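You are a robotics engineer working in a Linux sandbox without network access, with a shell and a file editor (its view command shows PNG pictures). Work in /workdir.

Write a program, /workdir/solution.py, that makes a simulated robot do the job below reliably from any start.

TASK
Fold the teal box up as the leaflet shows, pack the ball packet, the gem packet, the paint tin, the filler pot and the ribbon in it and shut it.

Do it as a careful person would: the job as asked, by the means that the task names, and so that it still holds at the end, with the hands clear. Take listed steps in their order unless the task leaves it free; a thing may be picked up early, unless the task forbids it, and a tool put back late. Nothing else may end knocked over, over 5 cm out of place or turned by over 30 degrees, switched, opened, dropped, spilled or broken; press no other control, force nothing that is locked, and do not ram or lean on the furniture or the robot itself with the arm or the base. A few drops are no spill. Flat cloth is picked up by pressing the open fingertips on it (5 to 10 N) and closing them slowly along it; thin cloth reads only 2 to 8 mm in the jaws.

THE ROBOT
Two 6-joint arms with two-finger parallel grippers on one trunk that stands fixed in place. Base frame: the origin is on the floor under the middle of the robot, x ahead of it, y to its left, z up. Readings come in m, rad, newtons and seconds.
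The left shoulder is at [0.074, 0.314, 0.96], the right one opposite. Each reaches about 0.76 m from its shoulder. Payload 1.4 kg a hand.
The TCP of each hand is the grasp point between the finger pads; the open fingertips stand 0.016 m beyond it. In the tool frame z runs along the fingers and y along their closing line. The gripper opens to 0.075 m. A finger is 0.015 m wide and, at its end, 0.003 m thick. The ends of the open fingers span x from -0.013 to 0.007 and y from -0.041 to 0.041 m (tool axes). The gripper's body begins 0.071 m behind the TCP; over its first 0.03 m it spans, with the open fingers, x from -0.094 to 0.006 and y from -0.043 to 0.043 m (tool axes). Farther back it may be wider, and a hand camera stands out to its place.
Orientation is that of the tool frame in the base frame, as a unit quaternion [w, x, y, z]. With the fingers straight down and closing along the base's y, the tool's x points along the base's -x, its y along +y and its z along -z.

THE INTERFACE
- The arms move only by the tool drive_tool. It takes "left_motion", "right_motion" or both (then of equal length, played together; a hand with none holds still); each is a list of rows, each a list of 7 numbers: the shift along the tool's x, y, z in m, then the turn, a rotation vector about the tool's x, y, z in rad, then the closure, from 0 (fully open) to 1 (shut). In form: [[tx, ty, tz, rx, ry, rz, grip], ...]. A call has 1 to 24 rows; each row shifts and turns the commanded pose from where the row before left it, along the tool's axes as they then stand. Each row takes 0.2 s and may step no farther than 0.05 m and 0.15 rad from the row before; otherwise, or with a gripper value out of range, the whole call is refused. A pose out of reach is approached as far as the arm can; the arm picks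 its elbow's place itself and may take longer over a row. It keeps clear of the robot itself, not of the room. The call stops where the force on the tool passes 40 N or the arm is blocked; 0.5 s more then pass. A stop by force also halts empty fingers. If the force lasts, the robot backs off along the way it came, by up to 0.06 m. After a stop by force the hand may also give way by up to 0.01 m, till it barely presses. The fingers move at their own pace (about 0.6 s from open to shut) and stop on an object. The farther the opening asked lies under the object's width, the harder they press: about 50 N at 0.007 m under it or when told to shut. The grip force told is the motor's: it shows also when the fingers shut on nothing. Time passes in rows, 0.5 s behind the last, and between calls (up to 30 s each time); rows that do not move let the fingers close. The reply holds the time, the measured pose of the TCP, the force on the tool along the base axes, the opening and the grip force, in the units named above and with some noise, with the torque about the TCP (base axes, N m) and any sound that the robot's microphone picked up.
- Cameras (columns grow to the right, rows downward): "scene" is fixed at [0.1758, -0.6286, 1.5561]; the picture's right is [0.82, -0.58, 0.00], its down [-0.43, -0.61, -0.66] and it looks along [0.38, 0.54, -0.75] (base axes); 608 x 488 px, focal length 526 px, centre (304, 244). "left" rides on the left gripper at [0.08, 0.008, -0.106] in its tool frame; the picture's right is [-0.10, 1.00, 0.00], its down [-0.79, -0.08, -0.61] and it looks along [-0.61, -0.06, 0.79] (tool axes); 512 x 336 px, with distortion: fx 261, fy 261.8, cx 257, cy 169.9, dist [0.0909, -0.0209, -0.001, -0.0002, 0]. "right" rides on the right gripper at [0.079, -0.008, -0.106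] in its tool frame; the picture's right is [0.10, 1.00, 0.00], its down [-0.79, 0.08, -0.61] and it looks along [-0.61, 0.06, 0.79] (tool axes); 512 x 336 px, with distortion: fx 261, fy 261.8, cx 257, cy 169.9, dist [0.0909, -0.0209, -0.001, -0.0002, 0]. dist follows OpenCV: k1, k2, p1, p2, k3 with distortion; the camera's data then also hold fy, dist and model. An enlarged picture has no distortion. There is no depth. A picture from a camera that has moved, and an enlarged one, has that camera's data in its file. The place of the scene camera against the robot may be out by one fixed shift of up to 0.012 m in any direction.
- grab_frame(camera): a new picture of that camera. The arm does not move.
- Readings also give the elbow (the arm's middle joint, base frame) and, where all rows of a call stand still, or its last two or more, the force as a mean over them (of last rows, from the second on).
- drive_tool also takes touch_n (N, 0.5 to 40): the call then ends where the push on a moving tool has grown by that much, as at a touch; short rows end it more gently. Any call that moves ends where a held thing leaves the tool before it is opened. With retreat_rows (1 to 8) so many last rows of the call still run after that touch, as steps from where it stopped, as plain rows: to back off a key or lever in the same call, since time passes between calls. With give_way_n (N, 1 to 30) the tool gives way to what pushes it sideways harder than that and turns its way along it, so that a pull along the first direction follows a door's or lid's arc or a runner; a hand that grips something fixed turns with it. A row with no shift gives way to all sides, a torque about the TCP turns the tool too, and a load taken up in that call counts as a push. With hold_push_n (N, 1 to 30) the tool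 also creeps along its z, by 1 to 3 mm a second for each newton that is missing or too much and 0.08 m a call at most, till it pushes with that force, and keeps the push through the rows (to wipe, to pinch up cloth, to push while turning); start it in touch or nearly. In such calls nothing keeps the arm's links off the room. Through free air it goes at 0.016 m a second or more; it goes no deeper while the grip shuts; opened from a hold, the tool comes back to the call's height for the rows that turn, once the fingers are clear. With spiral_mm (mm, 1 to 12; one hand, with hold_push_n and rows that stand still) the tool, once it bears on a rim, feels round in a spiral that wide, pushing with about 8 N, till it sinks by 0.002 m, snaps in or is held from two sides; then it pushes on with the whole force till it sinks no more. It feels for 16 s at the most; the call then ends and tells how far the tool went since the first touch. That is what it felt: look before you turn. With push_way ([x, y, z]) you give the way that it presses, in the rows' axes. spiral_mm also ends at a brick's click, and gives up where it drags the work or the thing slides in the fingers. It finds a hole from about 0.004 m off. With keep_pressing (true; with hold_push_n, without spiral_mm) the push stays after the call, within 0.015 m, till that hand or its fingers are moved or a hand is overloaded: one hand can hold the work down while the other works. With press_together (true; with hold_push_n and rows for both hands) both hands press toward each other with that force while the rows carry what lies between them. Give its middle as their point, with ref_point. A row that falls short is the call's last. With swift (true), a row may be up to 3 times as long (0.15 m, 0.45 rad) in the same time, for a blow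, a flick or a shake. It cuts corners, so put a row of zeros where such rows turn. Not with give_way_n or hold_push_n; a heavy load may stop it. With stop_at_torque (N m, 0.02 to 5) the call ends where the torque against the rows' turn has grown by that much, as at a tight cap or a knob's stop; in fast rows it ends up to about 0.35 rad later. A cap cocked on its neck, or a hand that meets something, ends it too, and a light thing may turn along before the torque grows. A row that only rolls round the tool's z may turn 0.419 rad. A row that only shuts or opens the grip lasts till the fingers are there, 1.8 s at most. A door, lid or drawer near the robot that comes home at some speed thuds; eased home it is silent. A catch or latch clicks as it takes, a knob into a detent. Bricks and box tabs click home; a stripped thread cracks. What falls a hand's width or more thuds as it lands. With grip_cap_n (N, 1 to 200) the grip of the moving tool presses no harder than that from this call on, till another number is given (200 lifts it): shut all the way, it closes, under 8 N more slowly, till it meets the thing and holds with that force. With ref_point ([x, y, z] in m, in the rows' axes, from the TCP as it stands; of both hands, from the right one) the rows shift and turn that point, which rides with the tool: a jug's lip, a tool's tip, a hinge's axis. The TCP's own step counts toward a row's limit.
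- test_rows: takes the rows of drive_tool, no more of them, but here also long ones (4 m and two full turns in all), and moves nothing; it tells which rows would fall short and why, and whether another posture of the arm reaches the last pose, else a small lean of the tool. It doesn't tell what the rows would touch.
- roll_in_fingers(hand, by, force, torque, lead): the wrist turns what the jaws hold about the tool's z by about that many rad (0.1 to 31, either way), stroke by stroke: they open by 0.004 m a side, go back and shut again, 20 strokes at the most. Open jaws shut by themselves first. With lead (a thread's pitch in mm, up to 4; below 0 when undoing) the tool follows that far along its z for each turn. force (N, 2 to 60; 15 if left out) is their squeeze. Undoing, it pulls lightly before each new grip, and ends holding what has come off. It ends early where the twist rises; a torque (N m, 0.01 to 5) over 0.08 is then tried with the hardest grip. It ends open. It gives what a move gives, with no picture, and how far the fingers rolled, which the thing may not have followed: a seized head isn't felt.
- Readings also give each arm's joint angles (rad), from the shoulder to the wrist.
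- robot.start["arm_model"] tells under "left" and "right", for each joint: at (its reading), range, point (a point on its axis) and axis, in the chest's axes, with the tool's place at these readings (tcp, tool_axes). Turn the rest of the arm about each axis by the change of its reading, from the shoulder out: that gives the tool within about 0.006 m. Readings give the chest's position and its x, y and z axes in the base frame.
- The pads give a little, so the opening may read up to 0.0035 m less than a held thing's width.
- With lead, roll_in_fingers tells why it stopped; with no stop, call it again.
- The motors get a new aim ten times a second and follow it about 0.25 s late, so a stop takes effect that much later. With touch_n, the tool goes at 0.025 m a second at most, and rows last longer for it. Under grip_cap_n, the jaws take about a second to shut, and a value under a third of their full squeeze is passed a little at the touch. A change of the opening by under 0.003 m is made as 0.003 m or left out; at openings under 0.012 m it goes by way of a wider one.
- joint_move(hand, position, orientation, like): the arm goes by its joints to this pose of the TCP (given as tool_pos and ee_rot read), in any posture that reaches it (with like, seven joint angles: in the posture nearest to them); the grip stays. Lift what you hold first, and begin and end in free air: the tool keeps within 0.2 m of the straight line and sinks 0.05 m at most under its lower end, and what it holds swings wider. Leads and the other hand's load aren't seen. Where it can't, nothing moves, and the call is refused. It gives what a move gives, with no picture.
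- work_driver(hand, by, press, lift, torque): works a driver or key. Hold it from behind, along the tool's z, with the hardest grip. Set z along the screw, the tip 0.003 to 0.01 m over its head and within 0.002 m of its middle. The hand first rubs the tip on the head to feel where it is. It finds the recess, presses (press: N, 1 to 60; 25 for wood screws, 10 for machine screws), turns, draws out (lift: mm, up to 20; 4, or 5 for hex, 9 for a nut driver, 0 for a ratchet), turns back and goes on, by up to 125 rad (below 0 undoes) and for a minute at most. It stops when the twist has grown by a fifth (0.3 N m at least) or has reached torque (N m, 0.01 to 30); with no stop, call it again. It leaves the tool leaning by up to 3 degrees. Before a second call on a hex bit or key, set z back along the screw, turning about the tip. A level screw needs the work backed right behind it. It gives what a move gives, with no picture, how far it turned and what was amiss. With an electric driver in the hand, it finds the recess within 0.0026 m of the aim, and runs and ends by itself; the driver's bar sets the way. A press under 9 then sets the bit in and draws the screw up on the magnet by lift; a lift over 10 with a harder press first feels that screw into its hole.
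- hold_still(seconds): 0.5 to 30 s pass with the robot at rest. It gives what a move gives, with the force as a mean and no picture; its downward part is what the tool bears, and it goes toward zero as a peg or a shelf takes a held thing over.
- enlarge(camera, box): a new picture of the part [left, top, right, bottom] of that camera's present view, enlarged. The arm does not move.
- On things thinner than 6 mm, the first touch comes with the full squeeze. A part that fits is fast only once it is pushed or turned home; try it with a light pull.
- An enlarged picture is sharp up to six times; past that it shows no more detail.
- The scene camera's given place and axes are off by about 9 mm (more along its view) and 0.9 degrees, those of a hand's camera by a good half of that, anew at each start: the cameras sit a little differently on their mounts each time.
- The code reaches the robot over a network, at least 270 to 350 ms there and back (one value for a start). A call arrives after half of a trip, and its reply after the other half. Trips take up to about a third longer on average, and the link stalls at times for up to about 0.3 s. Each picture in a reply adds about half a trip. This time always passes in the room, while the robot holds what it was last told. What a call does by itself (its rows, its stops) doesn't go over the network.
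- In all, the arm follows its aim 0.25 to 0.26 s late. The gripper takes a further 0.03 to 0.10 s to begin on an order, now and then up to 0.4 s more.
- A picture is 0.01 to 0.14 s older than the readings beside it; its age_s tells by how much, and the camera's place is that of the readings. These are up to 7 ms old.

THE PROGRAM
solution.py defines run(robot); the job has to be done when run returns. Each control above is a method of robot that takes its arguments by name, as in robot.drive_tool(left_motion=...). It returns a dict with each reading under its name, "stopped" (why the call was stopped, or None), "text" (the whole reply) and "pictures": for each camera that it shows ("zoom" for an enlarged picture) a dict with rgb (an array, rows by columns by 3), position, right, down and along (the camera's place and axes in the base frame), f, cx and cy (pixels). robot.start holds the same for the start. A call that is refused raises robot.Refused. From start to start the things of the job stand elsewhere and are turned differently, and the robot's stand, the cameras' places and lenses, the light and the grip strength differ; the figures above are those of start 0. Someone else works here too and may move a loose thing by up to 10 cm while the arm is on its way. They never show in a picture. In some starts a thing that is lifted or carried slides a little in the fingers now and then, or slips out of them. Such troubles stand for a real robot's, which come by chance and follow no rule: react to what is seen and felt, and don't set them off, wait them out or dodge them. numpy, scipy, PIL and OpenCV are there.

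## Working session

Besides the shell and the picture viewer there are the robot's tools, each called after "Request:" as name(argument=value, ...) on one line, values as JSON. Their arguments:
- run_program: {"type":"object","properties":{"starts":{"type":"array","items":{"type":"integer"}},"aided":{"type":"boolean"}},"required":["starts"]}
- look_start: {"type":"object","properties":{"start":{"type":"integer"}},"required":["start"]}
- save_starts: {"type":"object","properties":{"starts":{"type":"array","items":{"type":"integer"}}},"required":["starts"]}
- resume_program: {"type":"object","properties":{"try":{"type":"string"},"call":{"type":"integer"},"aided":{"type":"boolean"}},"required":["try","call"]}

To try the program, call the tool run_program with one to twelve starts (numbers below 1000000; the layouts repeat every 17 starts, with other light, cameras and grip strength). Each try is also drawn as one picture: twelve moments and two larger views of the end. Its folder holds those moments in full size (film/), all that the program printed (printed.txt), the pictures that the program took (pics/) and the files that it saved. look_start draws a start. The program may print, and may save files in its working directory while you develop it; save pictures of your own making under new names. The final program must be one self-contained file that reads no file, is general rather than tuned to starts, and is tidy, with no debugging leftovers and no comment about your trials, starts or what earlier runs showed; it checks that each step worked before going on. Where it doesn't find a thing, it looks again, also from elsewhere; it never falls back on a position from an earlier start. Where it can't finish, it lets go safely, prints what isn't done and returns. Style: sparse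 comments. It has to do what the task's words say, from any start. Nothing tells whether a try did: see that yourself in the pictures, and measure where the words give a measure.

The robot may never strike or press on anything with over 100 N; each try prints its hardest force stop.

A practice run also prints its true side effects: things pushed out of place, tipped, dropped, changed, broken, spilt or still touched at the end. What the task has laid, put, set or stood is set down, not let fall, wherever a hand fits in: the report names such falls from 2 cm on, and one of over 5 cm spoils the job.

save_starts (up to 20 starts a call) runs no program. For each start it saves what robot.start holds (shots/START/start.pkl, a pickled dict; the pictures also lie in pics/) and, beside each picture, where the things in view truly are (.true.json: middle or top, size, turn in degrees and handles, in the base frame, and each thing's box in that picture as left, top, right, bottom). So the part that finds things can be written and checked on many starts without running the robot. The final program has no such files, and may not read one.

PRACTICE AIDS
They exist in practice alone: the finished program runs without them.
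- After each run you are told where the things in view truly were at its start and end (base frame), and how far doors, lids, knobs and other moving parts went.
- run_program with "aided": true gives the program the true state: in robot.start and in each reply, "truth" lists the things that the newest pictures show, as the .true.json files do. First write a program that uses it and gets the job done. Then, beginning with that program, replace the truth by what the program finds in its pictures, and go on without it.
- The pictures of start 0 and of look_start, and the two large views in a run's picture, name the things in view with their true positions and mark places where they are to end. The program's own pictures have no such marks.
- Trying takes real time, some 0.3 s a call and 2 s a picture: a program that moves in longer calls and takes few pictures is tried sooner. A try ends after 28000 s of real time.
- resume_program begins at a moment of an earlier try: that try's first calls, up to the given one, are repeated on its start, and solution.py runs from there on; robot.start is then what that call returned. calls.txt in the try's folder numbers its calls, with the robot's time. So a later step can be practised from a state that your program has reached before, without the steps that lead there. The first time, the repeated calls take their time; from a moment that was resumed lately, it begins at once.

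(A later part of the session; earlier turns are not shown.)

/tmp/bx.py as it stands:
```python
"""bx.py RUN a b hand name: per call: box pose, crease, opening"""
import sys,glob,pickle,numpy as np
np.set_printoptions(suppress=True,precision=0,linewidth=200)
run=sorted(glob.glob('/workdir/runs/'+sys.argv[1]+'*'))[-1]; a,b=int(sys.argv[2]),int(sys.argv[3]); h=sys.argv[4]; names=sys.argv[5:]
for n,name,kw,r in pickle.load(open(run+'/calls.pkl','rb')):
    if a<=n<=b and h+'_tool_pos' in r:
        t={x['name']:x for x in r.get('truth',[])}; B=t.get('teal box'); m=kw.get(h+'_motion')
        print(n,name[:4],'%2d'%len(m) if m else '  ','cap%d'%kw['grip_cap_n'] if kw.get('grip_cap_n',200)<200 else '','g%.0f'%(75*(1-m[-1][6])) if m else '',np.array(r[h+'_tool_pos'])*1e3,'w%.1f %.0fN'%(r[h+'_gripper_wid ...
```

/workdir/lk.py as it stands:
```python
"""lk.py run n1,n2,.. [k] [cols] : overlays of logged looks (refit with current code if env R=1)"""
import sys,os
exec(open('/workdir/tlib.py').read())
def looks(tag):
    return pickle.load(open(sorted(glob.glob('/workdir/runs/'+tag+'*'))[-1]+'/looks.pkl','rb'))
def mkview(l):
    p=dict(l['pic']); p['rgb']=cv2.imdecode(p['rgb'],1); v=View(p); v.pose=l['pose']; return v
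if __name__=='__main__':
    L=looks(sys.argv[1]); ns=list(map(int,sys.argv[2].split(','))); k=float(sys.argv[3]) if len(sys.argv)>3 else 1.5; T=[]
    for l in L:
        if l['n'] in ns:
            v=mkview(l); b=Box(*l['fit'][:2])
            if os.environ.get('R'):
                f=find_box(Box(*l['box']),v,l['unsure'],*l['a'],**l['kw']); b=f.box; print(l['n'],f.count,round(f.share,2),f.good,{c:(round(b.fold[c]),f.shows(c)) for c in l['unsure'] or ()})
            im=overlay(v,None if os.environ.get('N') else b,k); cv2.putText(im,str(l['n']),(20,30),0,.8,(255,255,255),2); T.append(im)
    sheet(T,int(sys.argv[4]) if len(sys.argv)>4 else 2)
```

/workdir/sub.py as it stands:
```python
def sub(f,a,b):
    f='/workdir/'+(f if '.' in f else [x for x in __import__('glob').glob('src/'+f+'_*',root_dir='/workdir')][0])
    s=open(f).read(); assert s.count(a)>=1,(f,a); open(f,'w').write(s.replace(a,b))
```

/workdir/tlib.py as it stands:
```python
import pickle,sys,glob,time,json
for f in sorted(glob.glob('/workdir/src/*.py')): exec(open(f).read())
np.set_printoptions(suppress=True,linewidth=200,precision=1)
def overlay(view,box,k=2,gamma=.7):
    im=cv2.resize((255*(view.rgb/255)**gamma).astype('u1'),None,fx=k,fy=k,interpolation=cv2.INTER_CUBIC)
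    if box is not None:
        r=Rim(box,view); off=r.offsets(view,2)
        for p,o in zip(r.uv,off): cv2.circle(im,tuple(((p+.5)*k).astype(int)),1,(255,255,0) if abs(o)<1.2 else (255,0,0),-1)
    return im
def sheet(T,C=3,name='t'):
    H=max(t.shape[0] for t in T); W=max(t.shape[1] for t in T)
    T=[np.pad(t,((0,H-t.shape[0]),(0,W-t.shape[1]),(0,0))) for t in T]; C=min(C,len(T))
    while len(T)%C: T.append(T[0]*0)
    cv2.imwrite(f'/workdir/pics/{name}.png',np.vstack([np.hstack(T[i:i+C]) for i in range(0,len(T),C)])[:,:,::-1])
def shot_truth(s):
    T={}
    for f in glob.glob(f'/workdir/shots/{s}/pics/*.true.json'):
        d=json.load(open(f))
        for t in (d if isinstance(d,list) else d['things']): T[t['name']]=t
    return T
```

Request:
run_program(starts=[155,156,157,158,159,160,161,162], aided=true)

```text
start 155: the program ran to its end; ended at 2557 s after 1172 calls; force stops 0; side effects: none; picture: runs/095_start155/film.png
truly, at the start (base frame, m): teal box middle [0.464, -0.191, 0.741], turned 162.0 degrees; ball packet middle [0.401, 0.278, 0.758], turned 47.0 degrees; teal box inside top [0.464, -0.193, 0.743], turned 162.0 degrees; gem packet middle [0.487, 0.253, 0.757], turned 47.0 degrees; paint tin middle [0.493, 0.138, 0.758], turned 47.0 degrees; filler pot middle [0.548, 0.196, 0.758], turned 47.0 degrees; ribbon middle [0.432, 0.195, 0.757], turned 47.0 degrees; teal box right side middle [0.361, -0.157, 0.741], turned to -0.0 degrees (shut 90.0, open 0.0); teal box right front ear middle [0.397, -0.05, 0.741], turned to -0.0 degrees (shut 90.0, open 0.0); supplies board middle [0.451, 0.232, 0.758], turned 47.0 degrees; teal box right back ear middle [0.326, -0.264, 0.741], turned to 0.0 degrees (shut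 90.0, open 0.0); teal box front wall middle [0.499, -0.083, 0.741], turned to -0.0 degrees (shut 90.0, open 0.0); teal box wall top middle [0.509, -0.055, 0.741], turned to -0.0 degrees (shut 90.0, open 0.0); teal box inner wall middle [0.518, -0.027, 0.741], turned to -0.0 degrees (shut 90.0, open 0.0); teal box back wall middle [0.429, -0.299, 0.741], turned to -0.0 degrees (shut 90.0, open 0.0); teal box left side middle [0.567, -0.225, 0.741], turned to -0.0 degrees (shut 90.0, open 0.0)
truly, at the end (base frame, m): teal box middle [0.404, -0.141, 0.741], turned -180.0 degrees; ball packet middle [0.439, -0.113, 0.753], turned 0.0 degrees; teal box inside top [0.404, -0.143, 0.743], turned -180.0 degrees; gem packet middle [0.359, -0.144, 0.752], turned -1.0 degrees; paint tin middle [0.37, -0.093, 0.753], turned -28.0 degrees; filler pot middle [0.38, -0.191, 0.753], turned -28.0 degrees; ribbon middle [0.438, -0.165, 0.752], turned -12.0 degrees; teal box lid flap middle [0.406, -0.337, 0.929], turned to 56.8 degrees (shut 90.0, open 0.0); teal box right lid wing middle [0.328, -0.295, 0.85], turned to 89.3 degrees (shut 90.0, open 0.0); teal box lid middle [0.405, -0.312, 0.838], turned to 37.8 degrees (shut 90.0, open 0.0); teal box left lid wing middle [0.482, -0.295, 0.85], turned to 91.8 degrees (shut 90.0, open 0.0); teal box right back ear middle [0.352, -0.226, 0.768], turned to 87.5 degrees (shut 90.0, open 0.0); teal box back wall middle [0.405, -0.252, 0.753], turned to 25.7 degrees (shut 90.0, open 0.0); supplies board middle [0.451, 0.232, 0.758], turned 47.0 degrees; teal box left back ear middle [0.457, -0.225, 0.768], turned to 87.6 degrees (shut 90.0, open 0.0); teal box right side middle [0.323, -0.142, 0.768], turned to 89.2 degrees (shut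 90.0, open 0.0)
truly, parts that move: teal box right side turns from 90 (shut) to 0 (open) degrees: -0 at the start, -0 to 122.5 on the way, 89.2 at the end; teal box right front ear turns from 90 (shut) to 0 (open) degrees: -0 at the start, -1.1 to 130.8 on the way, 89.6 at the end; teal box right back ear turns from 90 (shut) to 0 (open) degrees: 0 at the start, -0.5 to 148.1 on the way, 87.5 at the end; teal box front wall turns from 90 (shut) to 0 (open) degrees: -0 at the start, -6.3 to 90.5 on the way, 89.5 at the end; teal box wall top turns from 90 (shut) to 0 (open) degrees: -0 at the start, -0.1 to 97 on the way, 90.7 at the end; teal box inner wall turns from 90 (shut) to 0 (open) degrees: -0 at the start, -2.5 to 101.3 on the way, 88.5 at the end; teal box back wall turns from 90 (shut) to 0 (open) degrees: -0 at the start, -1.8 to 88.7 on the way, 25.7 at the end; teal box left side turns from 90 (shut) to 0 (open) degrees: -0 at the start, -0 to 144.3 on the way, 89.3 at the end

start 156: the program ran to its end; ended at 2675 s after 1265 calls; force stops 0; side effects: none; picture: runs/095_start156/film.png
truly, at the start (base frame, m): teal box middle [0.424, -0.391, 0.741], turned 161.0 degrees; ball packet middle [0.439, 0.04, 0.758], turned 152.0 degrees; teal box inside top [0.424, -0.393, 0.743], turned 161.0 degrees; gem packet middle [0.441, 0.13, 0.757], turned 152.0 degrees; paint tin middle [0.551, 0.165, 0.758], turned 152.0 degrees; filler pot middle [0.48, 0.203, 0.758], turned 152.0 degrees; ribbon middle [0.512, 0.092, 0.757], turned 152.0 degrees; teal box right front ear middle [0.359, -0.25, 0.741], turned to -0.0 degrees (shut 90.0, open 0.0); teal box right side middle [0.322, -0.356, 0.741], turned to -0.0 degrees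 (shut 90.0, open 0.0); teal box inner wall middle [0.48, -0.228, 0.741], turned to -0.0 degrees (shut 90.0, open 0.0); teal box wall top middle [0.471, -0.256, 0.741], turned to -0.0 degrees (shut 90.0, open 0.0); teal box front wall middle [0.461, -0.284, 0.741], turned to -0.0 degrees (shut 90.0, open 0.0); supplies board middle [0.471, 0.1, 0.758], turned 152.0 degrees; teal box right back ear middle [0.285, -0.462, 0.741], turned to 0.0 degrees (shut 90.0, open 0.0); teal box left front ear middle [0.563, -0.32, 0.741], turned to -0.0 degrees (shut 90.0, open 0.0); teal box back wall middle [0.387, -0.498, 0.741], turned to -0.0 degrees (shut 90.0, open 0.0)
truly, at the end (base frame, m): teal box middle [0.362, -0.193, 0.741], turned -178.0 degrees; ball packet middle [0.397, -0.163, 0.753], turned -179.0 degrees; teal box inside top [0.362, -0.194, 0.743], turned -178.0 degrees; gem packet middle [0.318, -0.199, 0.752], turned -165.0 degrees; paint tin middle [0.332, -0.138, 0.753], turned 77.0 degrees; filler pot middle [0.342, -0.242, 0.753], turned 77.0 degrees; ribbon middle [0.388, -0.21, 0.752], turned 64.0 degrees; teal box lid flap middle [0.368, -0.391, 0.929], turned to 57.4 degrees (shut 90.0, open 0.0); teal box right lid wing middle [0.29, -0.35, 0.851], turned to 91.4 degrees (shut 90.0, open 0.0); teal box lid middle [0.367, -0.364, 0.838], turned to 35.2 degrees (shut 90.0, open 0.0); teal box left lid wing middle [0.444, -0.345, 0.851], turned to 88.4 degrees (shut 90.0, open 0.0); teal box right back ear middle [0.312, -0.279, 0.768], turned to 88.1 degrees (shut 90.0, open 0.0); teal box back wall middle [0.365, -0.303, 0.754], turned to 27.2 degrees (shut 90.0, open 0.0); teal box left back ear middle [0.417, -0.275, 0.768], turned to 87.4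 degrees (shut 90.0, open 0.0); teal box right side middle [0.28, -0.195, 0.768], turned to 89.3 degrees (shut 90.0, open 0.0); teal box left side middle [0.443, -0.19, 0.768], turned to 89.3 degrees (shut 90.0, open 0.0)
truly, parts that move: teal box right front ear turns from 90 (shut) to 0 (open) degrees: -0 at the start, -1.6 to 130.3 on the way, 89.6 at the end; teal box right side turns from 90 (shut) to 0 (open) degrees: -0 at the start, -0 to 126.8 on the way, 89.3 at the end; teal box inner wall turns from 90 (shut) to 0 (open) degrees: -0 at the start, -2.4 to 106.6 on the way, 88.2 at the end; teal box wall top turns from 90 (shut) to 0 (open) degrees: -0 at the start, -0.1 to 101.2 on the way, 91 at the end; teal box front wall turns from 90 (shut) to 0 (open) degrees: -0 at the start, -3.5 to 90.9 on the way, 89.5 at the end; teal box right back ear turns from 90 (shut) to 0 (open) degrees: 0 at the start, -0.1 to 149.1 on the way, 88.1 at the end; teal box left front ear turns from 90 (shut) to 0 (open) degrees: -0 at the start, -20.6 to 131.6 on the way, 89.6 at the end; teal box back wall turns from 90 (shut) to 0 (open) degrees: -0 at the start, -0.4 to 67.5 on the way, 27.2 at the end

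start 157: the program ran to its end; ended at 2568 s after 1181 calls; force stops 0; side effects: none; picture: runs/095_start157/film.png
truly, at the start (base frame, m): teal box middle [0.4, -0.189, 0.741], turned 152.0 degrees; ball packet middle [0.481, 0.148, 0.758], turned 132.0 degrees; teal box inside top [0.4, -0.19, 0.743], turned 152.0 degrees; gem packet middle [0.514, 0.231, 0.757], turned 132.0 degrees; paint tin middle [0.63, 0.226, 0.758], turned 132.0 degrees; filler pot middle [0.576, 0.286, 0.758], turned 132.0 degrees; ribbon middle [0.567, 0.171, 0.757], turned 132.0 degrees; teal box right front ear middle [0.357, -0.039, 0.741], turned to -0.0 degrees (shut 90.0, open 0.0); teal box right side middle [0.304, -0.139, 0.741], turned to -0.0 degrees (shut 90.0, open 0.0); teal box front wall middle [0.453, -0.088, 0.741], turned to -0.0 degrees (shut 90.0, open 0.0); teal box right back ear middle [0.253, -0.239, 0.741], turned to 0.0 degrees (shut 90.0, open 0.0); teal box wall top middle [0.467, -0.062, 0.741], turned to -0.0 degrees (shut 90.0, open 0.0); teal box inner wall middle [0.48, -0.036, 0.741], turned to -0.0 degrees (shut 90.0, open 0.0); teal box back wall middle [0.348, -0.289, 0.741], turned to -0.0 degrees (shut 90.0, open 0.0); teal box left front ear middle [0.548, -0.139, 0.741], turned to -0.0 degrees (shut 90.0, open 0.0); teal box left side middle [0.496, -0.239, 0.741], turned to -0.0 degrees (shut 90.0, open 0.0)
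truly, at the end (base frame, m): teal box middle [0.382, -0.064, 0.741], turned -175.0 degrees; ball packet middle [0.416, -0.033, 0.753], turned -176.0 degrees; teal box inside top [0.382, -0.066, 0.743], turned -175.0 degrees; gem packet middle [0.339, -0.07, 0.752], turned -177.0 degrees; paint tin middle [0.346, -0.025, 0.753], turned 47.0 degrees; filler pot middle [0.364, -0.116, 0.753], turned 47.0 degrees; ribbon middle [0.409, -0.085, 0.752], turned 32.0 degrees; teal box lid flap middle [0.399, -0.264, 0.929], turned to 59.3 degrees (shut 90.0, open 0.0); teal box right lid wing middle [0.318, -0.226, 0.852], turned to 89.7 degrees (shut 90.0, open 0.0); teal box lid middle [0.396, -0.236, 0.839], turned to 30.5 degrees (shut 90.0, open 0.0); teal box left lid wing middle [0.471, -0.213, 0.852], turned to 91.9 degrees (shut 90.0, open 0.0); teal box right back ear middle [0.337, -0.152, 0.768], turned to 87.8 degrees (shut 90.0, open 0.0); teal box back wall middle [0.391, -0.173, 0.755], turned to 30.1 degrees (shut 90.0, open 0.0); teal box left back ear middle [0.441, -0.144, 0.768], turned to 87.3 degrees (shut 90.0, open 0.0); supplies board middle [0.532, 0.193, 0.758], turned 132.0 degrees
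truly, parts that move: teal box right front ear turns from 90 (shut) to 0 (open) degrees: -0 at the start, -1.5 to 130.2 on the way, 89.6 at the end; teal box right side turns from 90 (shut) to 0 (open) degrees: -0 at the start, -0 to 127.4 on the way, 89.3 at the end; teal box front wall turns from 90 (shut) to 0 (open) degrees: -0 at the start, -3.5 to 90.5 on the way, 89.5 at the end; teal box right back ear turns from 90 (shut) to 0 (open) degrees: 0 at the start, -1.2 to 148.5 on the way, 87.8 at the end; teal box wall top turns from 90 (shut) to 0 (open) degrees: -0 at the start, -0.1 to 96.7 on the way, 90.8 at the end; teal box inner wall turns from 90 (shut) to 0 (open) degrees: -0 at the start, -0.3 to 100.1 on the way, 88.5 at the end; teal box back wall turns from 90 (shut) to 0 (open) degrees: -0 at the start, -0.5 to 88.9 on the way, 30.1 at the end; teal box left front ear turns from 90 (shut) to 0 (open) degrees: -0 at the start, -23.3 to 131.5 on the way, 89.6 at the end

start 158: the program ran to its end; ended at 2038 s after 943 calls; force stops 1, the hardest at 40 N; side effects: none; picture: runs/095_start158/film.png
truly, at the start (base frame, m): teal box middle [0.358, -0.183, 0.741], turned 176.0 degrees; ball packet middle [0.39, 0.312, 0.758], turned 5.0 degrees; teal box inside top [0.358, -0.185, 0.743], turned 176.0 degrees; gem packet middle [0.437, 0.236, 0.757], turned 5.0 degrees; paint tin middle [0.365, 0.146, 0.758], turned 5.0 degrees; filler pot middle [0.444, 0.153, 0.758], turned 5.0 degrees; ribbon middle [0.357, 0.229, 0.757], turned 5.0 degrees; supplies board middle [0.396, 0.244, 0.758], turned 5.0 degrees; teal box right front ear middle [0.258, -0.064, 0.741], turned to -0.0 degrees (shut 90.0, open 0.0);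 teal box front wall middle [0.365, -0.07, 0.741], turned to -0.0 degrees (shut 90.0, open 0.0); teal box wall top middle [0.367, -0.04, 0.741], turned to -0.0 degrees (shut 90.0, open 0.0); teal box right side middle [0.25, -0.176, 0.741], turned to -0.0 degrees (shut 90.0, open 0.0); teal box inner wall middle [0.369, -0.011, 0.741], turned to -0.0 degrees (shut 90.0, open 0.0); teal box left front ear middle [0.473, -0.077, 0.741], turned to -0.0 degrees (shut 90.0, open 0.0); teal box right back ear middle [0.243, -0.288, 0.741], turned to 0.0 degrees (shut 90.0, open 0.0); teal box left side middle [0.466, -0.19, 0.741], turned to -0.0 degrees (shut 90.0, open 0.0)
truly, at the end (base frame, m): teal box middle [0.369, -0.057, 0.741], turned -178.0 degrees; ball packet middle [0.405, -0.029, 0.753], turned 2.0 degrees; teal box inside top [0.369, -0.059, 0.743], turned -178.0 degrees; gem packet middle [0.324, -0.062, 0.752], turned 1.0 degrees; paint tin middle [0.34, -0.015, 0.753], turned -54.0 degrees; filler pot middle [0.347, -0.107, 0.753], turned -68.0 degrees; ribbon middle [0.397, -0.083, 0.752], turned -99.0 degrees; supplies board middle [0.396, 0.244, 0.758], turned 5.0 degrees; teal box right back ear middle [0.319, -0.142, 0.768], turned to 89.5 degrees (shut 90.0, open 0.0); teal box back wall middle [0.372, -0.145, 0.768], turned to 87.7 degrees (shut 90.0, open 0.0); teal box left back ear middle [0.424, -0.139, 0.768], turned to 89.5 degrees (shut 90.0, open 0.0)
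truly, parts that move: teal box right front ear turns from 90 (shut) to 0 (open) degrees: -0 at the start, -2.1 to 129.6 on the way, 89.6 at the end; teal box front wall turns from 90 (shut) to 0 (open) degrees: -0 at the start, -5 to 90.6 on the way, 89.5 at the end; teal box wall top turns from 90 (shut) to 0 (open) degrees: -0 at the start, -0.1 to 95.6 on the way, 89.5 at the end; teal box right side turns from 90 (shut) to 0 (open) degrees: -0 at the start, -0 to 125.2 on the way, 89.4 at the end; teal box inner wall turns from 90 (shut) to 0 (open) degrees: -0 at the start, -0 to 106.6 on the way, 89.7 at the end; teal box left front ear turns from 90 (shut) to 0 (open) degrees: -0 at the start, -2.3 to 131.3 on the way, 89.6 at the end; teal box right back ear turns from 90 (shut) to 0 (open) degrees: 0 at the start, -0.8 to 149 on the way, 89.5 at the end; teal box left side turns from 90 (shut) to 0 (open) degrees: -0 at the start, -0 to 133.9 on the way, 89.4 at the end

start 159: the program ran to its end; ended at 1845 s after 873 calls; force stops 1, the hardest at 40 N; side effects: none; picture: runs/095_start159/film.png
truly, at the start (base frame, m): teal box middle [0.405, -0.108, 0.741], turned 152.0 degrees; ball packet middle [0.474, 0.278, 0.758], turned 75.0 degrees; teal box inside top [0.404, -0.11, 0.743], turned 152.0 degrees; gem packet middle [0.562, 0.296, 0.757], turned 75.0 degrees; paint tin middle [0.621, 0.197, 0.758], turned 75.0 degrees; filler pot middle [0.642, 0.275, 0.758], turned 75.0 degrees; ribbon middle [0.541, 0.219, 0.757], turned 75.0 degrees; teal box right side middle [0.309, -0.058, 0.741], turned to -0.0 degrees (shut 90.0, open 0.0); teal box right back ear middle [0.257, -0.158, 0.741], turned to 0.0 degrees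 (shut 90.0, open 0.0); teal box right front ear middle [0.361, 0.041, 0.741], turned to -0.0 degrees (shut 90.0, open 0.0); supplies board middle [0.54, 0.261, 0.758], turned 75.0 degrees; teal box back wall middle [0.353, -0.209, 0.741], turned to -0.0 degrees (shut 90.0, open 0.0); teal box front wall middle [0.458, -0.008, 0.741], turned to -0.0 degrees (shut 90.0, open 0.0); teal box inner wall middle [0.485, 0.045, 0.741], turned to -0.0 degrees (shut 90.0, open 0.0); teal box wall top middle [0.471, 0.019, 0.741], turned to -0.0 degrees (shut 90.0, open 0.0); teal box right lid wing middle [0.215, -0.262, 0.741], turned to 0.0 degrees (shut 90.0, open 0.0)
truly, at the end (base frame, m): teal box middle [0.42, -0.04, 0.741], turned -177.0 degrees; ball packet middle [0.452, -0.01, 0.753], turned 2.0 degrees; teal box inside top [0.42, -0.042, 0.743], turned -177.0 degrees; gem packet middle [0.377, -0.045, 0.752], turned 1.0 degrees; paint tin middle [0.385, -0.004, 0.753], turned 2.0 degrees; filler pot middle [0.4, -0.094, 0.753], turned -12.0 degrees; ribbon middle [0.449, -0.06, 0.752], turned -9.0 degrees; supplies board middle [0.54, 0.261, 0.758], turned 75.0 degrees; teal box right back ear middle [0.372, -0.126, 0.768], turned to 89.5 degrees (shut 90.0, open 0.0); teal box back wall middle [0.424, -0.128, 0.768], turned to 87.7 degrees (shut 90.0, open 0.0); teal box left back ear middle [0.476, -0.121, 0.768], turned to 89.5 degrees (shut 90.0, open 0.0)
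truly, parts that move: teal box right side turns from 90 (shut) to 0 (open) degrees: -0 at the start, -0 to 128.9 on the way, 89.7 at the end; teal box right back ear turns from 90 (shut) to 0 (open) degrees: 0 at the start, -0.1 to 148.1 on the way, 89.5 at the end; teal box right front ear turns from 90 (shut) to 0 (open) degrees: -0 at the start, -1.1 to 130.5 on the way, 89.6 at the end; teal box back wall turns from 90 (shut) to 0 (open) degrees: -0 at the start, -1 to 88.9 on the way, 87.7 at the end; teal box front wall turns from 90 (shut) to 0 (open) degrees: -0 at the start, -4.1 to 90.5 on the way, 89.5 at the end; teal box inner wall turns from 90 (shut) to 0 (open) degrees: -0 at the start, -0 to 104.8 on the way, 90.5 at the end; teal box wall top turns from 90 (shut) to 0 (open) degrees: -0 at the start, -0.1 to 96.9 on the way, 88.7 at the end; teal box right lid wing turns from 90 (shut) to 0 (open) degrees: 0 at the start, 0 to 156.9 on the way, 90.5 at the end

start 160: the program ran to its end; ended at 1972 s after 928 calls; force stops 0; side effects: none; picture: runs/095_start160/film.png
truly, at the start (base frame, m): teal box middle [0.4, -0.177, 0.741], turned 173.0 degrees; ball packet middle [0.422, 0.274, 0.758], turned 70.0 degrees; teal box inside top [0.4, -0.179, 0.743], turned 173.0 degrees; gem packet middle [0.511, 0.283, 0.757], turned 70.0 degrees; paint tin middle [0.561, 0.179, 0.758], turned 70.0 degrees; filler pot middle [0.589, 0.254, 0.758], turned 70.0 degrees; ribbon middle [0.483, 0.208, 0.757], turned 70.0 degrees; teal box right front ear middle [0.306, -0.053, 0.741], turned to -0.0 degrees (shut 90.0, open 0.0); teal box right side middle [0.292, -0.165, 0.741], turned to -0.0 degrees (shut 90.0, open 0.0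); teal box front wall middle [0.413, -0.065, 0.741], turned to -0.0 degrees (shut 90.0, open 0.0); teal box wall top middle [0.417, -0.035, 0.741], turned to -0.0 degrees (shut 90.0, open 0.0); teal box inner wall middle [0.42, -0.006, 0.741], turned to -0.0 degrees (shut 90.0, open 0.0); supplies board middle [0.486, 0.25, 0.758], turned 70.0 degrees; teal box right back ear middle [0.279, -0.276, 0.741], turned to 0.0 degrees (shut 90.0, open 0.0); teal box left front ear middle [0.52, -0.078, 0.741], turned to -0.0 degrees (shut 90.0, open 0.0); teal box back wall middle [0.386, -0.29, 0.741], turned to -0.0 degrees (shut 90.0, open 0.0)
truly, at the end (base frame, m): teal box middle [0.389, -0.029, 0.741], turned -177.0 degrees; ball packet middle [0.425, 0.002, 0.753], turned 3.0 degrees; teal box inside top [0.389, -0.03, 0.743], turned -177.0 degrees; gem packet middle [0.345, -0.033, 0.752], turned 3.0 degrees; paint tin middle [0.357, 0.01, 0.753], turned -3.0 degrees; filler pot middle [0.37, -0.084, 0.753], turned -18.0 degrees; ribbon middle [0.415, -0.048, 0.752], turned -33.0 degrees; supplies board middle [0.486, 0.25, 0.758], turned 70.0 degrees; teal box right back ear middle [0.341, -0.115, 0.768], turned to 89.5 degrees (shut 90.0, open 0.0); teal box back wall middle [0.394, -0.116, 0.768], turned to 87.7 degrees (shut 90.0, open 0.0); teal box left back ear middle [0.446, -0.109, 0.768], turned to 89.5 degrees (shut 90.0, open 0.0)
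truly, parts that move: teal box right front ear turns from 90 (shut) to 0 (open) degrees: -0 at the start, -1.4 to 130 on the way, 89.6 at the end; teal box right side turns from 90 (shut) to 0 (open) degrees: -0 at the start, -0 to 127.4 on the way, 89.5 at the end; teal box front wall turns from 90 (shut) to 0 (open) degrees: -0 at the start, -3.1 to 90.5 on the way, 89.5 at the end; teal box wall top turns from 90 (shut) to 0 (open) degrees: -0 at the start, -0.1 to 96.8 on the way, 89.4 at the end; teal box inner wall turns from 90 (shut) to 0 (open) degrees: -0 at the start, -0 to 105.1 on the way, 89.8 at the end; teal box right back ear turns from 90 (shut) to 0 (open) degrees: 0 at the start, 0 to 148.6 on the way, 89.5 at the end; teal box left front ear turns from 90 (shut) to 0 (open) degrees: -0 at the start, -13.3 to 131.4 on the way, 89.6 at the end; teal box back wall turns from 90 (shut) to 0 (open) degrees: -0 at the start, -1.2 to 87.9 on the way, 87.7 at the end

start 161: the program ran to its end; ended at 2011 s after 943 calls; force stops 0; side effects: none; picture: runs/095_start161/film.png
truly, at the start (base frame, m): teal box middle [0.463, -0.165, 0.741], turned -168.0 degrees; ball packet middle [0.442, 0.184, 0.758], turned 77.0 degrees; teal box inside top [0.463, -0.167, 0.743], turned -168.0 degrees; gem packet middle [0.528, 0.206, 0.757], turned 77.0 degrees; paint tin middle [0.592, 0.109, 0.758], turned 77.0 degrees; filler pot middle [0.609, 0.187, 0.758], turned 77.0 degrees; ribbon middle [0.511, 0.128, 0.757], turned 77.0 degrees; teal box right front ear middle [0.334, -0.078, 0.741], turned to -0.0 degrees (shut 90.0, open 0.0); teal box right side middle [0.357, -0.188, 0.741], turned to -0.0 degrees (shut 90.0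, open 0.0); teal box front wall middle [0.439, -0.055, 0.741], turned to -0.0 degrees (shut 90.0, open 0.0); teal box wall top middle [0.433, -0.025, 0.741], turned to -0.0 degrees (shut 90.0, open 0.0); teal box inner wall middle [0.427, 0.003, 0.741], turned to -0.0 degrees (shut 90.0, open 0.0); teal box right back ear middle [0.38, -0.298, 0.741], turned to 0.0 degrees (shut 90.0, open 0.0); teal box left front ear middle [0.545, -0.033, 0.741], turned to -0.0 degrees (shut 90.0, open 0.0); teal box back wall middle [0.486, -0.276, 0.741], turned to -0.0 degrees (shut 90.0, open 0.0); teal box left side middle [0.569, -0.143, 0.741], turned to -0.0 degrees (shut 90.0, open 0.0)
truly, at the end (base frame, m): teal box middle [0.398, -0.063, 0.741], turned 180.0 degrees; ball packet middle [0.434, -0.034, 0.753], turned 180.0 degrees; teal box inside top [0.398, -0.065, 0.743], turned 180.0 degrees; gem packet middle [0.357, -0.065, 0.752], turned 0.0 degrees; paint tin middle [0.368, -0.021, 0.753], turned 2.0 degrees; filler pot middle [0.377, -0.118, 0.753], turned 3.0 degrees; ribbon middle [0.426, -0.094, 0.752], turned 92.0 degrees; teal box right back ear middle [0.345, -0.147, 0.768], turned to 89.5 degrees (shut 90.0, open 0.0); teal box back wall middle [0.397, -0.151, 0.768], turned to 87.7 degrees (shut 90.0, open 0.0); teal box left back ear middle [0.45, -0.147, 0.768], turned to 89.5 degrees (shut 90.0, open 0.0); supplies board middle [0.508, 0.169, 0.758], turned 77.0 degrees
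truly, parts that move: teal box right front ear turns from 90 (shut) to 0 (open) degrees: -0 at the start, -9.6 to 131 on the way, 89.6 at the end; teal box right side turns from 90 (shut) to 0 (open) degrees: -0 at the start, -0 to 139.3 on the way, 90 at the end; teal box front wall turns from 90 (shut) to 0 (open) degrees: -0 at the start, -3.7 to 90.5 on the way, 89.5 at the end; teal box wall top turns from 90 (shut) to 0 (open) degrees: -0 at the start, -0.1 to 97 on the way, 89.4 at the end; teal box inner wall turns from 90 (shut) to 0 (open) degrees: -0 at the start, -0 to 106.1 on the way, 89.8 at the end; teal box right back ear turns from 90 (shut) to 0 (open) degrees: 0 at the start, -9.6 to 148.3 on the way, 89.5 at the end; teal box left front ear turns from 90 (shut) to 0 (open) degrees: -0 at the start, -22.2 to 131.5 on the way, 89.6 at the end; teal box back wall turns from 90 (shut) to 0 (open) degrees: -0 at the start, -1 to 88 on the way, 87.7 at the end

start 162: the program ran to its end; ended at 1678 s after 729 calls; force stops 0; side effects: none; picture: runs/095_start162/film.png
truly, at the start (base frame, m): teal box middle [0.48, -0.189, 0.741], turned 168.0 degrees; ball packet middle [0.686, 0.229, 0.758], turned -77.0 degrees; teal box inside top [0.48, -0.191, 0.743], turned 168.0 degrees; gem packet middle [0.617, 0.171, 0.757], turned -77.0 degrees; paint tin middle [0.518, 0.23, 0.758], turned -77.0 degrees; filler pot middle [0.537, 0.152, 0.758], turned -77.0 degrees; ribbon middle [0.599, 0.249, 0.757], turned -77.0 degrees; teal box right side middle [0.374, -0.167, 0.741], turned to -0.0 degrees (shut 90.0, open 0.0); teal box right front ear middle [0.397, -0.057, 0.741], turned to -0.0 degrees (shut 90.0, open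 0.0); teal box right back ear middle [0.351, -0.278, 0.741], turned to 0.0 degrees (shut 90.0, open 0.0); teal box front wall middle [0.503, -0.078, 0.741], turned to -0.0 degrees (shut 90.0, open 0.0); teal box wall top middle [0.509, -0.049, 0.741], turned to -0.0 degrees (shut 90.0, open 0.0); teal box inner wall middle [0.515, -0.02, 0.741], turned to -0.0 degrees (shut 90.0, open 0.0); teal box back wall middle [0.457, -0.3, 0.741], turned to -0.0 degrees (shut 90.0, open 0.0); teal box right lid wing middle [0.339, -0.39, 0.741], turned to 0.0 degrees (shut 90.0, open 0.0); teal box left side middle [0.586, -0.211, 0.741], turned to -0.0 degrees (shut 90.0, open 0.0)
truly, at the end (base frame, m): teal box middle [0.395, -0.024, 0.741], turned -179.0 degrees; ball packet middle [0.686, 0.229, 0.758], turned -77.0 degrees; teal box inside top [0.395, -0.026, 0.743], turned -179.0 degrees; gem packet middle [0.617, 0.171, 0.757], turned -77.0 degrees; paint tin middle [0.518, 0.23, 0.758], turned -77.0 degrees; filler pot middle [0.537, 0.152, 0.758], turned -77.0 degrees; ribbon middle [0.599, 0.249, 0.757], turned -77.0 degrees; teal box lid flap middle [0.399, -0.349, 0.742], turned to 0.6 degrees (shut 90.0, open 0.0); teal box right lid wing middle [0.301, -0.25, 0.747], turned to 13.7 degrees (shut 90.0, open 0.0); teal box lid middle [0.398, -0.245, 0.742], turned to -0.6 degrees (shut 90.0, open 0.0); teal box left lid wing middle [0.495, -0.248, 0.742], turned to 0.6 degrees (shut 90.0, open 0.0); teal box back wall middle [0.396, -0.137, 0.742], turned to 0.4 degrees (shut 90.0, open 0.0); teal box right back ear middle [0.344, -0.11, 0.768], turned to 86.7 degrees (shut 90.0, open 0.0)
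truly, parts that move: teal box right side turns from 90 (shut) to 0 (open) degrees: -0 at the start, -0 to 117 on the way, 89.2 at the end; teal box right front ear turns from 90 (shut) to 0 (open) degrees: -0 at the start, -2.4 to 129 on the way, 89.6 at the end; teal box right back ear turns from 90 (shut) to 0 (open) degrees: 0 at the start, -0.7 to 148.1 on the way, 86.7 at the end; teal box front wall turns from 90 (shut) to 0 (open) degrees: -0 at the start, -5.4 to 90.5 on the way, 89.5 at the end; teal box wall top turns from 90 (shut) to 0 (open) degrees: -0 at the start, -0.1 to 100.7 on the way, 89.7 at the end; teal box inner wall turns from 90 (shut) to 0 (open) degrees: -0 at the start, -0 to 100 on the way, 89.6 at the end; teal box back wall turns from 90 (shut) to 0 (open) degrees: -0 at the start, -0.9 to 88.2 on the way, 0.4 at the end; teal box right lid wing turns from 90 (shut) to 0 (open) degrees: 0 at the start, 0 to 66.7 on the way, 13.7 at the end
```

```bash
cd /workdir; for s in 155 157 158 159 160 161; do echo "--- $s"; awk '/SPOIL/{f=1} f' runs/095_start$s/out.txt | grep -v -E "BAD|tuck \(|lag|lid [0-9]+/[0-9?]+ flap 89/|steady|UNSHOWN|slid|flattened|back 88/" | sed -E 's/ top [0-9]+ inner [0-9]+//; s/ (nbe|fbe|nw|fw|near|far|front) [0-9/]+//g; s/ T\([^)]*\)//; s/ e\([^)]*\)//; s/np.float64\(([0-9]+)[.0-9]*\)/\1/; s/Trouble with shutting the lid/TR/; s/ look #[0-9]+ r n[0-9]+//' | cut -c1-70 | head -12 | tr '\n' ';'; echo; done
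```

```text
--- 155
SPOIL flat; 0.86 back 44/? lid 58/53 flap 20/21;TR: the lid doesn't stay shut; 0.87 back 47/? lid 56/? flap 20/21;  #876 goal (27, 15, 120) 22 lid 26 flap 116; 0.90 back 29/? lid 42/38 flap 60/60;  #888 goal (84, np.int64(12), 66) 38 lid 44 flap 58; 0.93 back 22/? lid 42/36 flap 56/57;  #900 goal (84, np.int64(12), 66) 38 lid 45 flap 58; 0.91 back 22/? lid 42/36 flap 58/58;  #912 goal (84, np.int64(12), 66) 38 lid 44 flap 58; 0.93 back 22/? lid 42/36 flap 57/58;
--- 157
SPOIL flat; 0.92 back 49/? lid 54/54 flap 20/21;TR: the lid doesn't stay shut; 0.70 back 54/? lid 47/? flap 31/21;  #866 goal (27, 15, 120) 30 lid 21 flap 119; 0.91 back 30/? lid 34/31 flap 63/63;  #878 goal (84, np.int64(12), 66) 48 top 90 lid 40 flap 59; 0.74 back 27/? lid 36/31 flap 57/58;  #890 goal (84, np.int64(12), 66) 48 top 90 lid 41 flap 61; 0.78 back 26/? lid 37/31 flap 58/59;  #902 goal (84, np.int64(12), 66) 48 top 90 lid 39 flap 60; 0.80 back 25/? lid 37/30 flap 57/59;
--- 158
SPOIL 0;TR: spoilt on purpose; 0.84 back 36/39 lid 29/26 flap 63/61; 0.91;  #888 prop back 39;  #896 root 8 back 88 lid 32; 0.90 lid 93/93;== end #943 t=2038 back 88;
--- 159
SPOIL 0;TR: spoilt on purpose; 0.86 back 37/? lid 31/28 flap 53/61; 0.89;  #818 prop back 40;  #826 root 8 back 89 lid 33;== end #873 t=1844 back 88;
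--- 160
SPOIL 0;TR: spoilt on purpose; 0.85 back 37/40 lid 31/28 flap 65/62; 0.88;  #873 prop;  #881 root 8 back 88 lid 34; 0.90 lid 93/94;== end #928 t=1972 back 88;
--- 161
SPOIL 0;TR: spoilt on purpose; 0.92 back 37/? lid 32/28 flap 60/61; 0.84;  #889 prop;  #897 root 0 back 85 lid 34; 0.97 back 90/88 lid 89/93 flap 55/86; 0.99 lid 91/93;== end #943 t=2011 back 88;
```

```bash
cd /workdir && awk '/== 7/{f=1} f' runs/095_start162/out.txt | sed -E 's/ (top|inner|nbe|fbe|nfe|ffe|far|near|front) [0-9/]+//g' | cut -c1-140 | head -24; grep -n "def back" -A26 src/g_build.py | cut -d- -f2-
```

```text
== 7 the back wall #385 t=813
 look #401 r n37 0.90 BAD T(0.390 -0.035 0) e(-1 -1 -0.9 z0.0) back 6/29
 look #404 r n163 0.90 T(0.390 -0.035 0) e(-5 -5 -1.1 z-0.5) back 28/29
== 8 the wings and the flap #404 t=851
 look #446 r n154 0.89 T(0.392 -0.025 0) e(-4 -3 -0.7 z-1.0) back -2/0 nw 17/19
A pinch is broken off: the card isn't in the fingers
 look #465 r n76 0.87 T(0.394 -0.024 1) e(-3 -4 -0.8 z0.9) nw 22/20
A pinch is broken off: the card isn't in the fingers
 look #483 r n58 0.72 BAD T(0.396 -0.025 2) e(-2 7 -1.2 z0.2) nw 38/37
 look #485 r n92 0.69 UNSHOWN T(0.396 -0.025 2) e(-4 -4 -0.9 z-0.3) nw 15/37
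 look #487 r n126 0.58 BAD T(0.396 -0.024 1) e(-3 -2 -0.4 z-0.1) nw 44/37
 look #489 r n189 0.61 T(0.396 -0.024 1) e(-3 -3 -0.1 z0.8) back -1/8 nw 48/37
 look #491 r n47 0.54 BAD T(0.396 -0.024 1) e(-2 1 -0.4 z0.5) nw 48/37
A pinch is broken off: the card isn't in the fingers
 look #511 r n62 0.69 UNSHOWN T(0.395 -0.024 1) e(-4 -3 0.1 z-0.6) nw 28/14
 look #513 r n107 0.81 UNSHOWN T(0.395 -0.024 1) e(-3 -6 -0.2 z-1.0) nw 31/14
 look #515 r n160 0.72 UNSHOWN T(0.395 -0.024 1) e(-3 -5 -0.9 z-0.0) nw 32/14
 look #517 r n234 0.78 UNSHOWN T(0.395 -0.024 1) e(-3 -4 -0.8 z0.7) nw 32/14
 look #519 r n182 0.81 UNSHOWN T(0.395 -0.024 1) e(-3 -3 -0.7 z0.2) nw 33/14
 look #521 r n229 0.78 UNSHOWN T(0.395 -0.024 1) e(-2 -5 -0.8 z-0.1) nw 33/14
 look #524 r n175 0.78 UNSHOWN T(0.395 -0.024 1) e(-4 -6 -1.0 z-1.2) nw 34/14
 look #526 r n103 0.74 UNSHOWN T(0.395 -0.024 1) e(-6 -5 0.5 z-1.2) nw 28/14
 look #528 r n107 0.92 UNSHOWN T(0.395 -0.024 1) e(-5 -3 0.4 z-1.7) nw 27/14
 look #530 r n162 0.85 UNSHOWN T(0.395 -0.024 1) e(-5 -4 -1.1 z-1.2) nw 32/14
284:    def back(self):
        """Tips the tray over its back edge, so that the table folds the back wall."""
        for _ in range(3):
            if self.box.fold["back"] > 12:
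                return
            self.bring(self.tray_spot())
            self.take_side([["near"], [-0.03], [-25], [-Y]])
            most = self.right.easiest(range(88, 66, -4), lambda angle: [self.box.pose @ tipped(angle) @ self.held[0]], 0.02)
            tilts = [tipped(angle) for angle in np.linspace(0, most, 13)]
            self.unsure = {"back": (0, 45)}
            self.carry(*tilts, speed=0.1)
            self.carry(*tilts[::-1], speed=0.1)
            self.let_go()
            self.see(self.right)
        raise Trouble("the back wall doesn't stay up")

    def hold_tray(self):
        """The left hand takes the front wall and holds the tray down."""
        self.hover(self.left, lambda: self.clamp(0.1, 0.05), OPENING)
        self.move(self.left, self.clamp(0.035, 0.03), 0.05, speed=0.08, settle=1)
        self.move(self.left, self.clamp(0.035, 0.009), 0.03, speed=0.05, settle=1)
        self.grip(self.left, 0.004)
        if not 0.005 < self.left.opening < 0.014:
            raise Trouble("the front wall isn't in the fingers")
        self.move(self.left, self.left.want, force=-7 * Z)

    def release_tray(self):
```

```bash
cd /workdir && python3 - <<'E'
from sub import sub
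sub('i',"if (back > 32 if bent else back + 0.75 * lid > 15) and 52 < flap < 76:","if back + 0.75 * lid > (45 if bent else 15) and 48 < flap < 76:")
sub('i',"goal = (27, 15, 120) if flap <= 52 else (84, 12 * bent, crease)","goal = (33, 15, 120) if flap <= 48 else (84 - lid * bent, lid * bent, crease)")
sub('i',"(38 if bent else 30, 0.5 * lid, 62)","(max(30, 0.8 * back), 0.7 * lid, 62)")
E
python3 lk.py 095_start162 446,465,489,517 0.95 2; python3 /tmp/bx.py 095_start162 434 464 right "back wall" "lid" "right lid wing" | sed -E 's/\(array\(//; s/\]\),/]/' | cut -c1-140 | head -24
```

```text
434 driv  1  g55 [ 286. -260.  760.] w55.5 0N [-1.  1.  0.] [392., -25., 741.] 0, 0) [3.6, -2.7, 0.5] 
435 driv  2  g55 [ 286. -262.  755.] w55.4 0N [-2.  0.  8.] [392., -25., 742.] 0, 0) [-0.0, 0.0, 0.5] 
436 driv  7  g55 [ 284. -261.  754.] w55.4 0N [-5.  2. 23.] [392., -25., 742.] 0, 0) [-0.0, 0.0, 0.5] 
437 driv  6 cap8 g41 [ 289. -261.  754.] w46.4 7N [-4.  2. 21.] [392., -25., 742.] 0, 0) [-0.0, 0.0, 0.5] 
438 driv  3  g42 [ 289. -261.  754.] w46.0 21N [-3.  1. 21.] [392., -25., 742.] 0, 0) [-0.0, 0.0, 0.5] 
439 driv 11 cap16 g37 [ 304. -262.  765.] w41.4 13N [-6.  1. 18.] [392., -25., 742.] 0, 0) [-0.0, 0.0, 39.6] 
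440 hold      [ 304. -262.  765.] w41.4 13N [-5.  1. 17.] [392., -25., 742.] 0, 0) [-0.0, 0.0, 39.6] 
441 driv  7  g75 [ 292. -261.  775.] w74.0 0N [ 0.  0. 16.] [392., -25., 742.] 0, 0) [-0.0, 0.0, 18.9] 
442 driv  9  g75 [ 276. -261.  762.] w75.0 0N [ 2. -1. -1.] [392., -25., 741.] 0, 0) [0.2, -0.2, 18.9] 
443 driv  9  g75 [ 276. -243.  828.] w75.0 0N [-1. -2. -3.] [392., -25., 741.] 0, 0) [0.2, -0.2, 18.9] 
444 driv  4  g75 [ 277. -244.  902.] w75.0 0N [-1.  0. -0.] [392., -25., 741.] 0, 0) [0.2, -0.2, 18.9] 
445 driv  1  g75 [ 279. -243.  906.] w75.0 0N [-0. -0. -1.] [392., -25., 741.] 0, 0) [0.2, -0.2, 18.9] 
447 driv  9  g75 [ 283. -259.  835.] w75.0 0N [1. 1. 1.] [392., -25., 741.] 0, 0) [None, -0.3, 18.9] 
449 driv  1  g55 [ 290. -262.  817.] w55.0 0N [-3.  0.  1.] [392., -25., 741.] 0, 0) [None, -0.3, 18.9] 
450 driv  1  g55 [ 291. -261.  818.] w55.0 0N [-2.  0. -2.] [392., -25., 741.] 0, 0) [None, -0.3, 18.9] 
451 driv  4  g55 [ 294. -261.  766.] w55.0 0N [-0. -1.  2.] [392., -25., 741.] 0, 0) [None, -0.3, 18.9] 
452 driv  1  g55 [ 290. -262.  763.] w55.0 0N [-2. -2.  2.] [392., -25., 741.] 0, 0) [None, -0.3, 18.9] 
453 driv  2  g55 [ 291. -262.  757.] w54.9 0N [-2. -0.  5.] [392., -25., 742.] 0, 0) [None, 0.0, 18.9] 
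454 driv  2  g55 [ 289. -262.  757.] w55.0 1N [-0.  0.  6.] [392., -25., 741.] 0, 0) [None, -0.0, 18.9] 
455 driv  7  g23 [ 288. -262.  764.] w25.6 11N [0. 2. 6.] [393., -25., 741.] 0, 0) [None, -0.0, 29.5] 
456 driv 14 cap15 g0 [ 308. -263.  781.] w0.0 27N [-1.  1.  2.] [394., -24., 741.] 1, 0) [None, -3.2, 20.2] 
457 driv  1 cap15 g0 [ 310. -263.  783.] w0.0 27N [-0. -1.  0.] [394., -24., 741.] 1, 0) [None, -3.2, 20.2] 
458 driv  3  g0 [ 310. -263.  783.] w0.0 26N [-1.  0. -0.] [394., -24., 741.] 1, 0) [None, -3.2, 20.2] 
459 driv  3  g0 [ 310. -263.  783.] w0.0 26N [-0. -1. -1.] [394., -24., 741.] 1, 0) [None, -3.2, 20.2] 
```

View /workdir/pics/t.png

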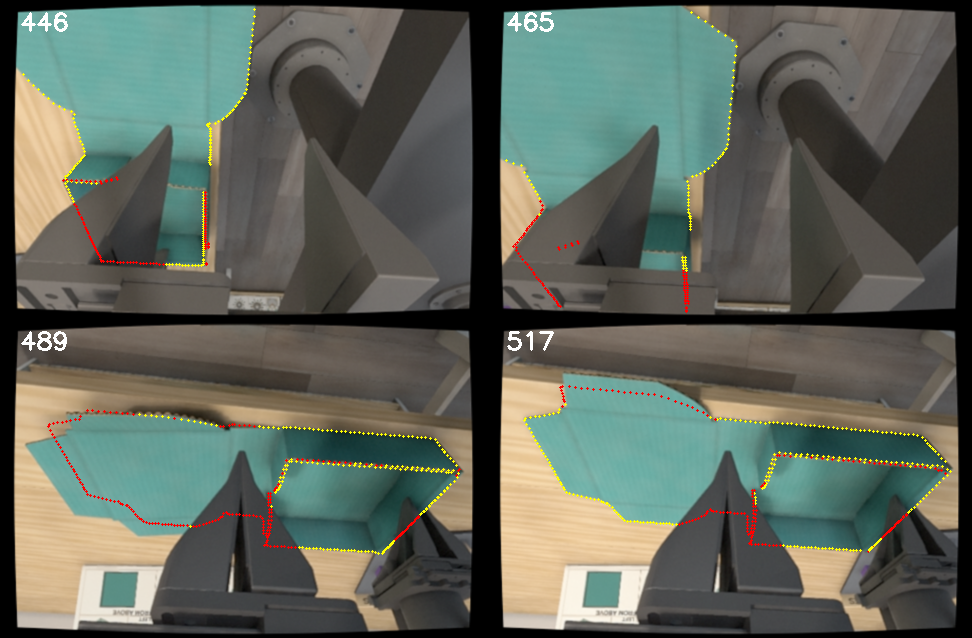

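```bash
cd /workdir && sed -n '/    def drop_hold/,/    def side_grip/p' src/f_fold.py | head -0; sed -n '88,176p' src/f_fold.py | grep -n -A60 "def crease" | cut -d- -f2- | head -48; grep -n "def hoist" -A16 src/f_fold.py | tail -17 | cut -d- -f2-; grep -c "pinch is broken" runs/09[25]_*/out.txt | cut -d_ -f2 | tr '\n' ' '
```

```text
67:    def crease(self, name, site, least, wanted=0):
        """Bends a crease till it stays at the least angle, once more if it is short of the wanted one."""
        def plan():
            return Pinch(self.box, name, *site, slant=slant)

        for slant in (4, 3, 4, 2.2) * 3:
            self.hover(self.right, lambda: plan().pose(0, OPENING, 0.08, 1), OPENING)
            angle = self.box.fold[name]
            if angle >= max(least, wanted):
                return
            if self.box.spot[0] < self.ground.edge + 0.015:
                raise Trouble("the box is too near the table's edge")
            wanted *= angle < least
            self.unsure = {"back": (0, 36)} if self.box.fold["back"] > 3 and "back" in lineage(name) else {}
            self.unsure[name] = max(-4, angle - 15), 110
            self.pinch(plan())
        raise Trouble(f"the {name} panel doesn't stay up")

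    def side_site(self, sides):
        options = [(side, (along, cam)) for along in (0, -0.04) for side in sides for cam in (-Y, Y)]
        return self.right.easiest(options, lambda o: Pinch(self.box, o[0], *o[1]).key_poses(33), 0.15)

    def side_grip(self, side, along, tilt, cam, angle=None):
126:    def hoist(self, p, most):
        angles = np.arctan(1 / np.linspace(1 / np.tan(p.start), 0.05, 12))
        low, high = ([p.hoisted(angle) for angle in part] for part in (angles[angles < 0.7], angles[angles >= 0.7]))
        if low:
            self.move(self.right, [pose for pose, _ in low], [width for _, width in low], p.force, speed=0.025)
        self.move(self.right, [pose for pose, _ in high], 0, 0.3 * p.force, speed=0.015, cap=15)
        self.move(self.right, self.right.want, cap=15)
        self.seize()
        self.turn(lambda angle: p.hoisted(angle * RAD)[0], 90, min(p.goal / RAD, 90 + most / RAD), 85)
        self.grip(self.right, 0.04)

    def pinch(self, p):
        hand, lean = self.right, p.upright
        most = hand.easiest(range(57 if p.way == "hoist" else 36, 20, -3), p.key_poses, 0.035) * RAD
        slopes = np.linspace(1, 0, 5) if p.box.fold["back"] > 3 else [0]
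        self.move(hand, p.pose(lean, p.wide, 0.058 if p.start > 0.2 else 0.03, slopes[0]), p.wide, settle=1)
        self.move(hand, [p.pose(lean, p.wide, 0.004, s) for s in slopes], speed=0.08, settle=2)
start142/out.txt:0 start148/out.txt:0 start149/out.txt:1 start150/out.txt:2 start151/out.txt:1 start152/out.txt:2 start153/out.txt:0 start154/out.txt:1 start155/out.txt:1 start156/out.txt:3 start157/out.txt:0 start158/out.txt:4 start159/out.txt:1 start160/out.txt:2 start161/out.txt:2 start162/out.txt:4 
```

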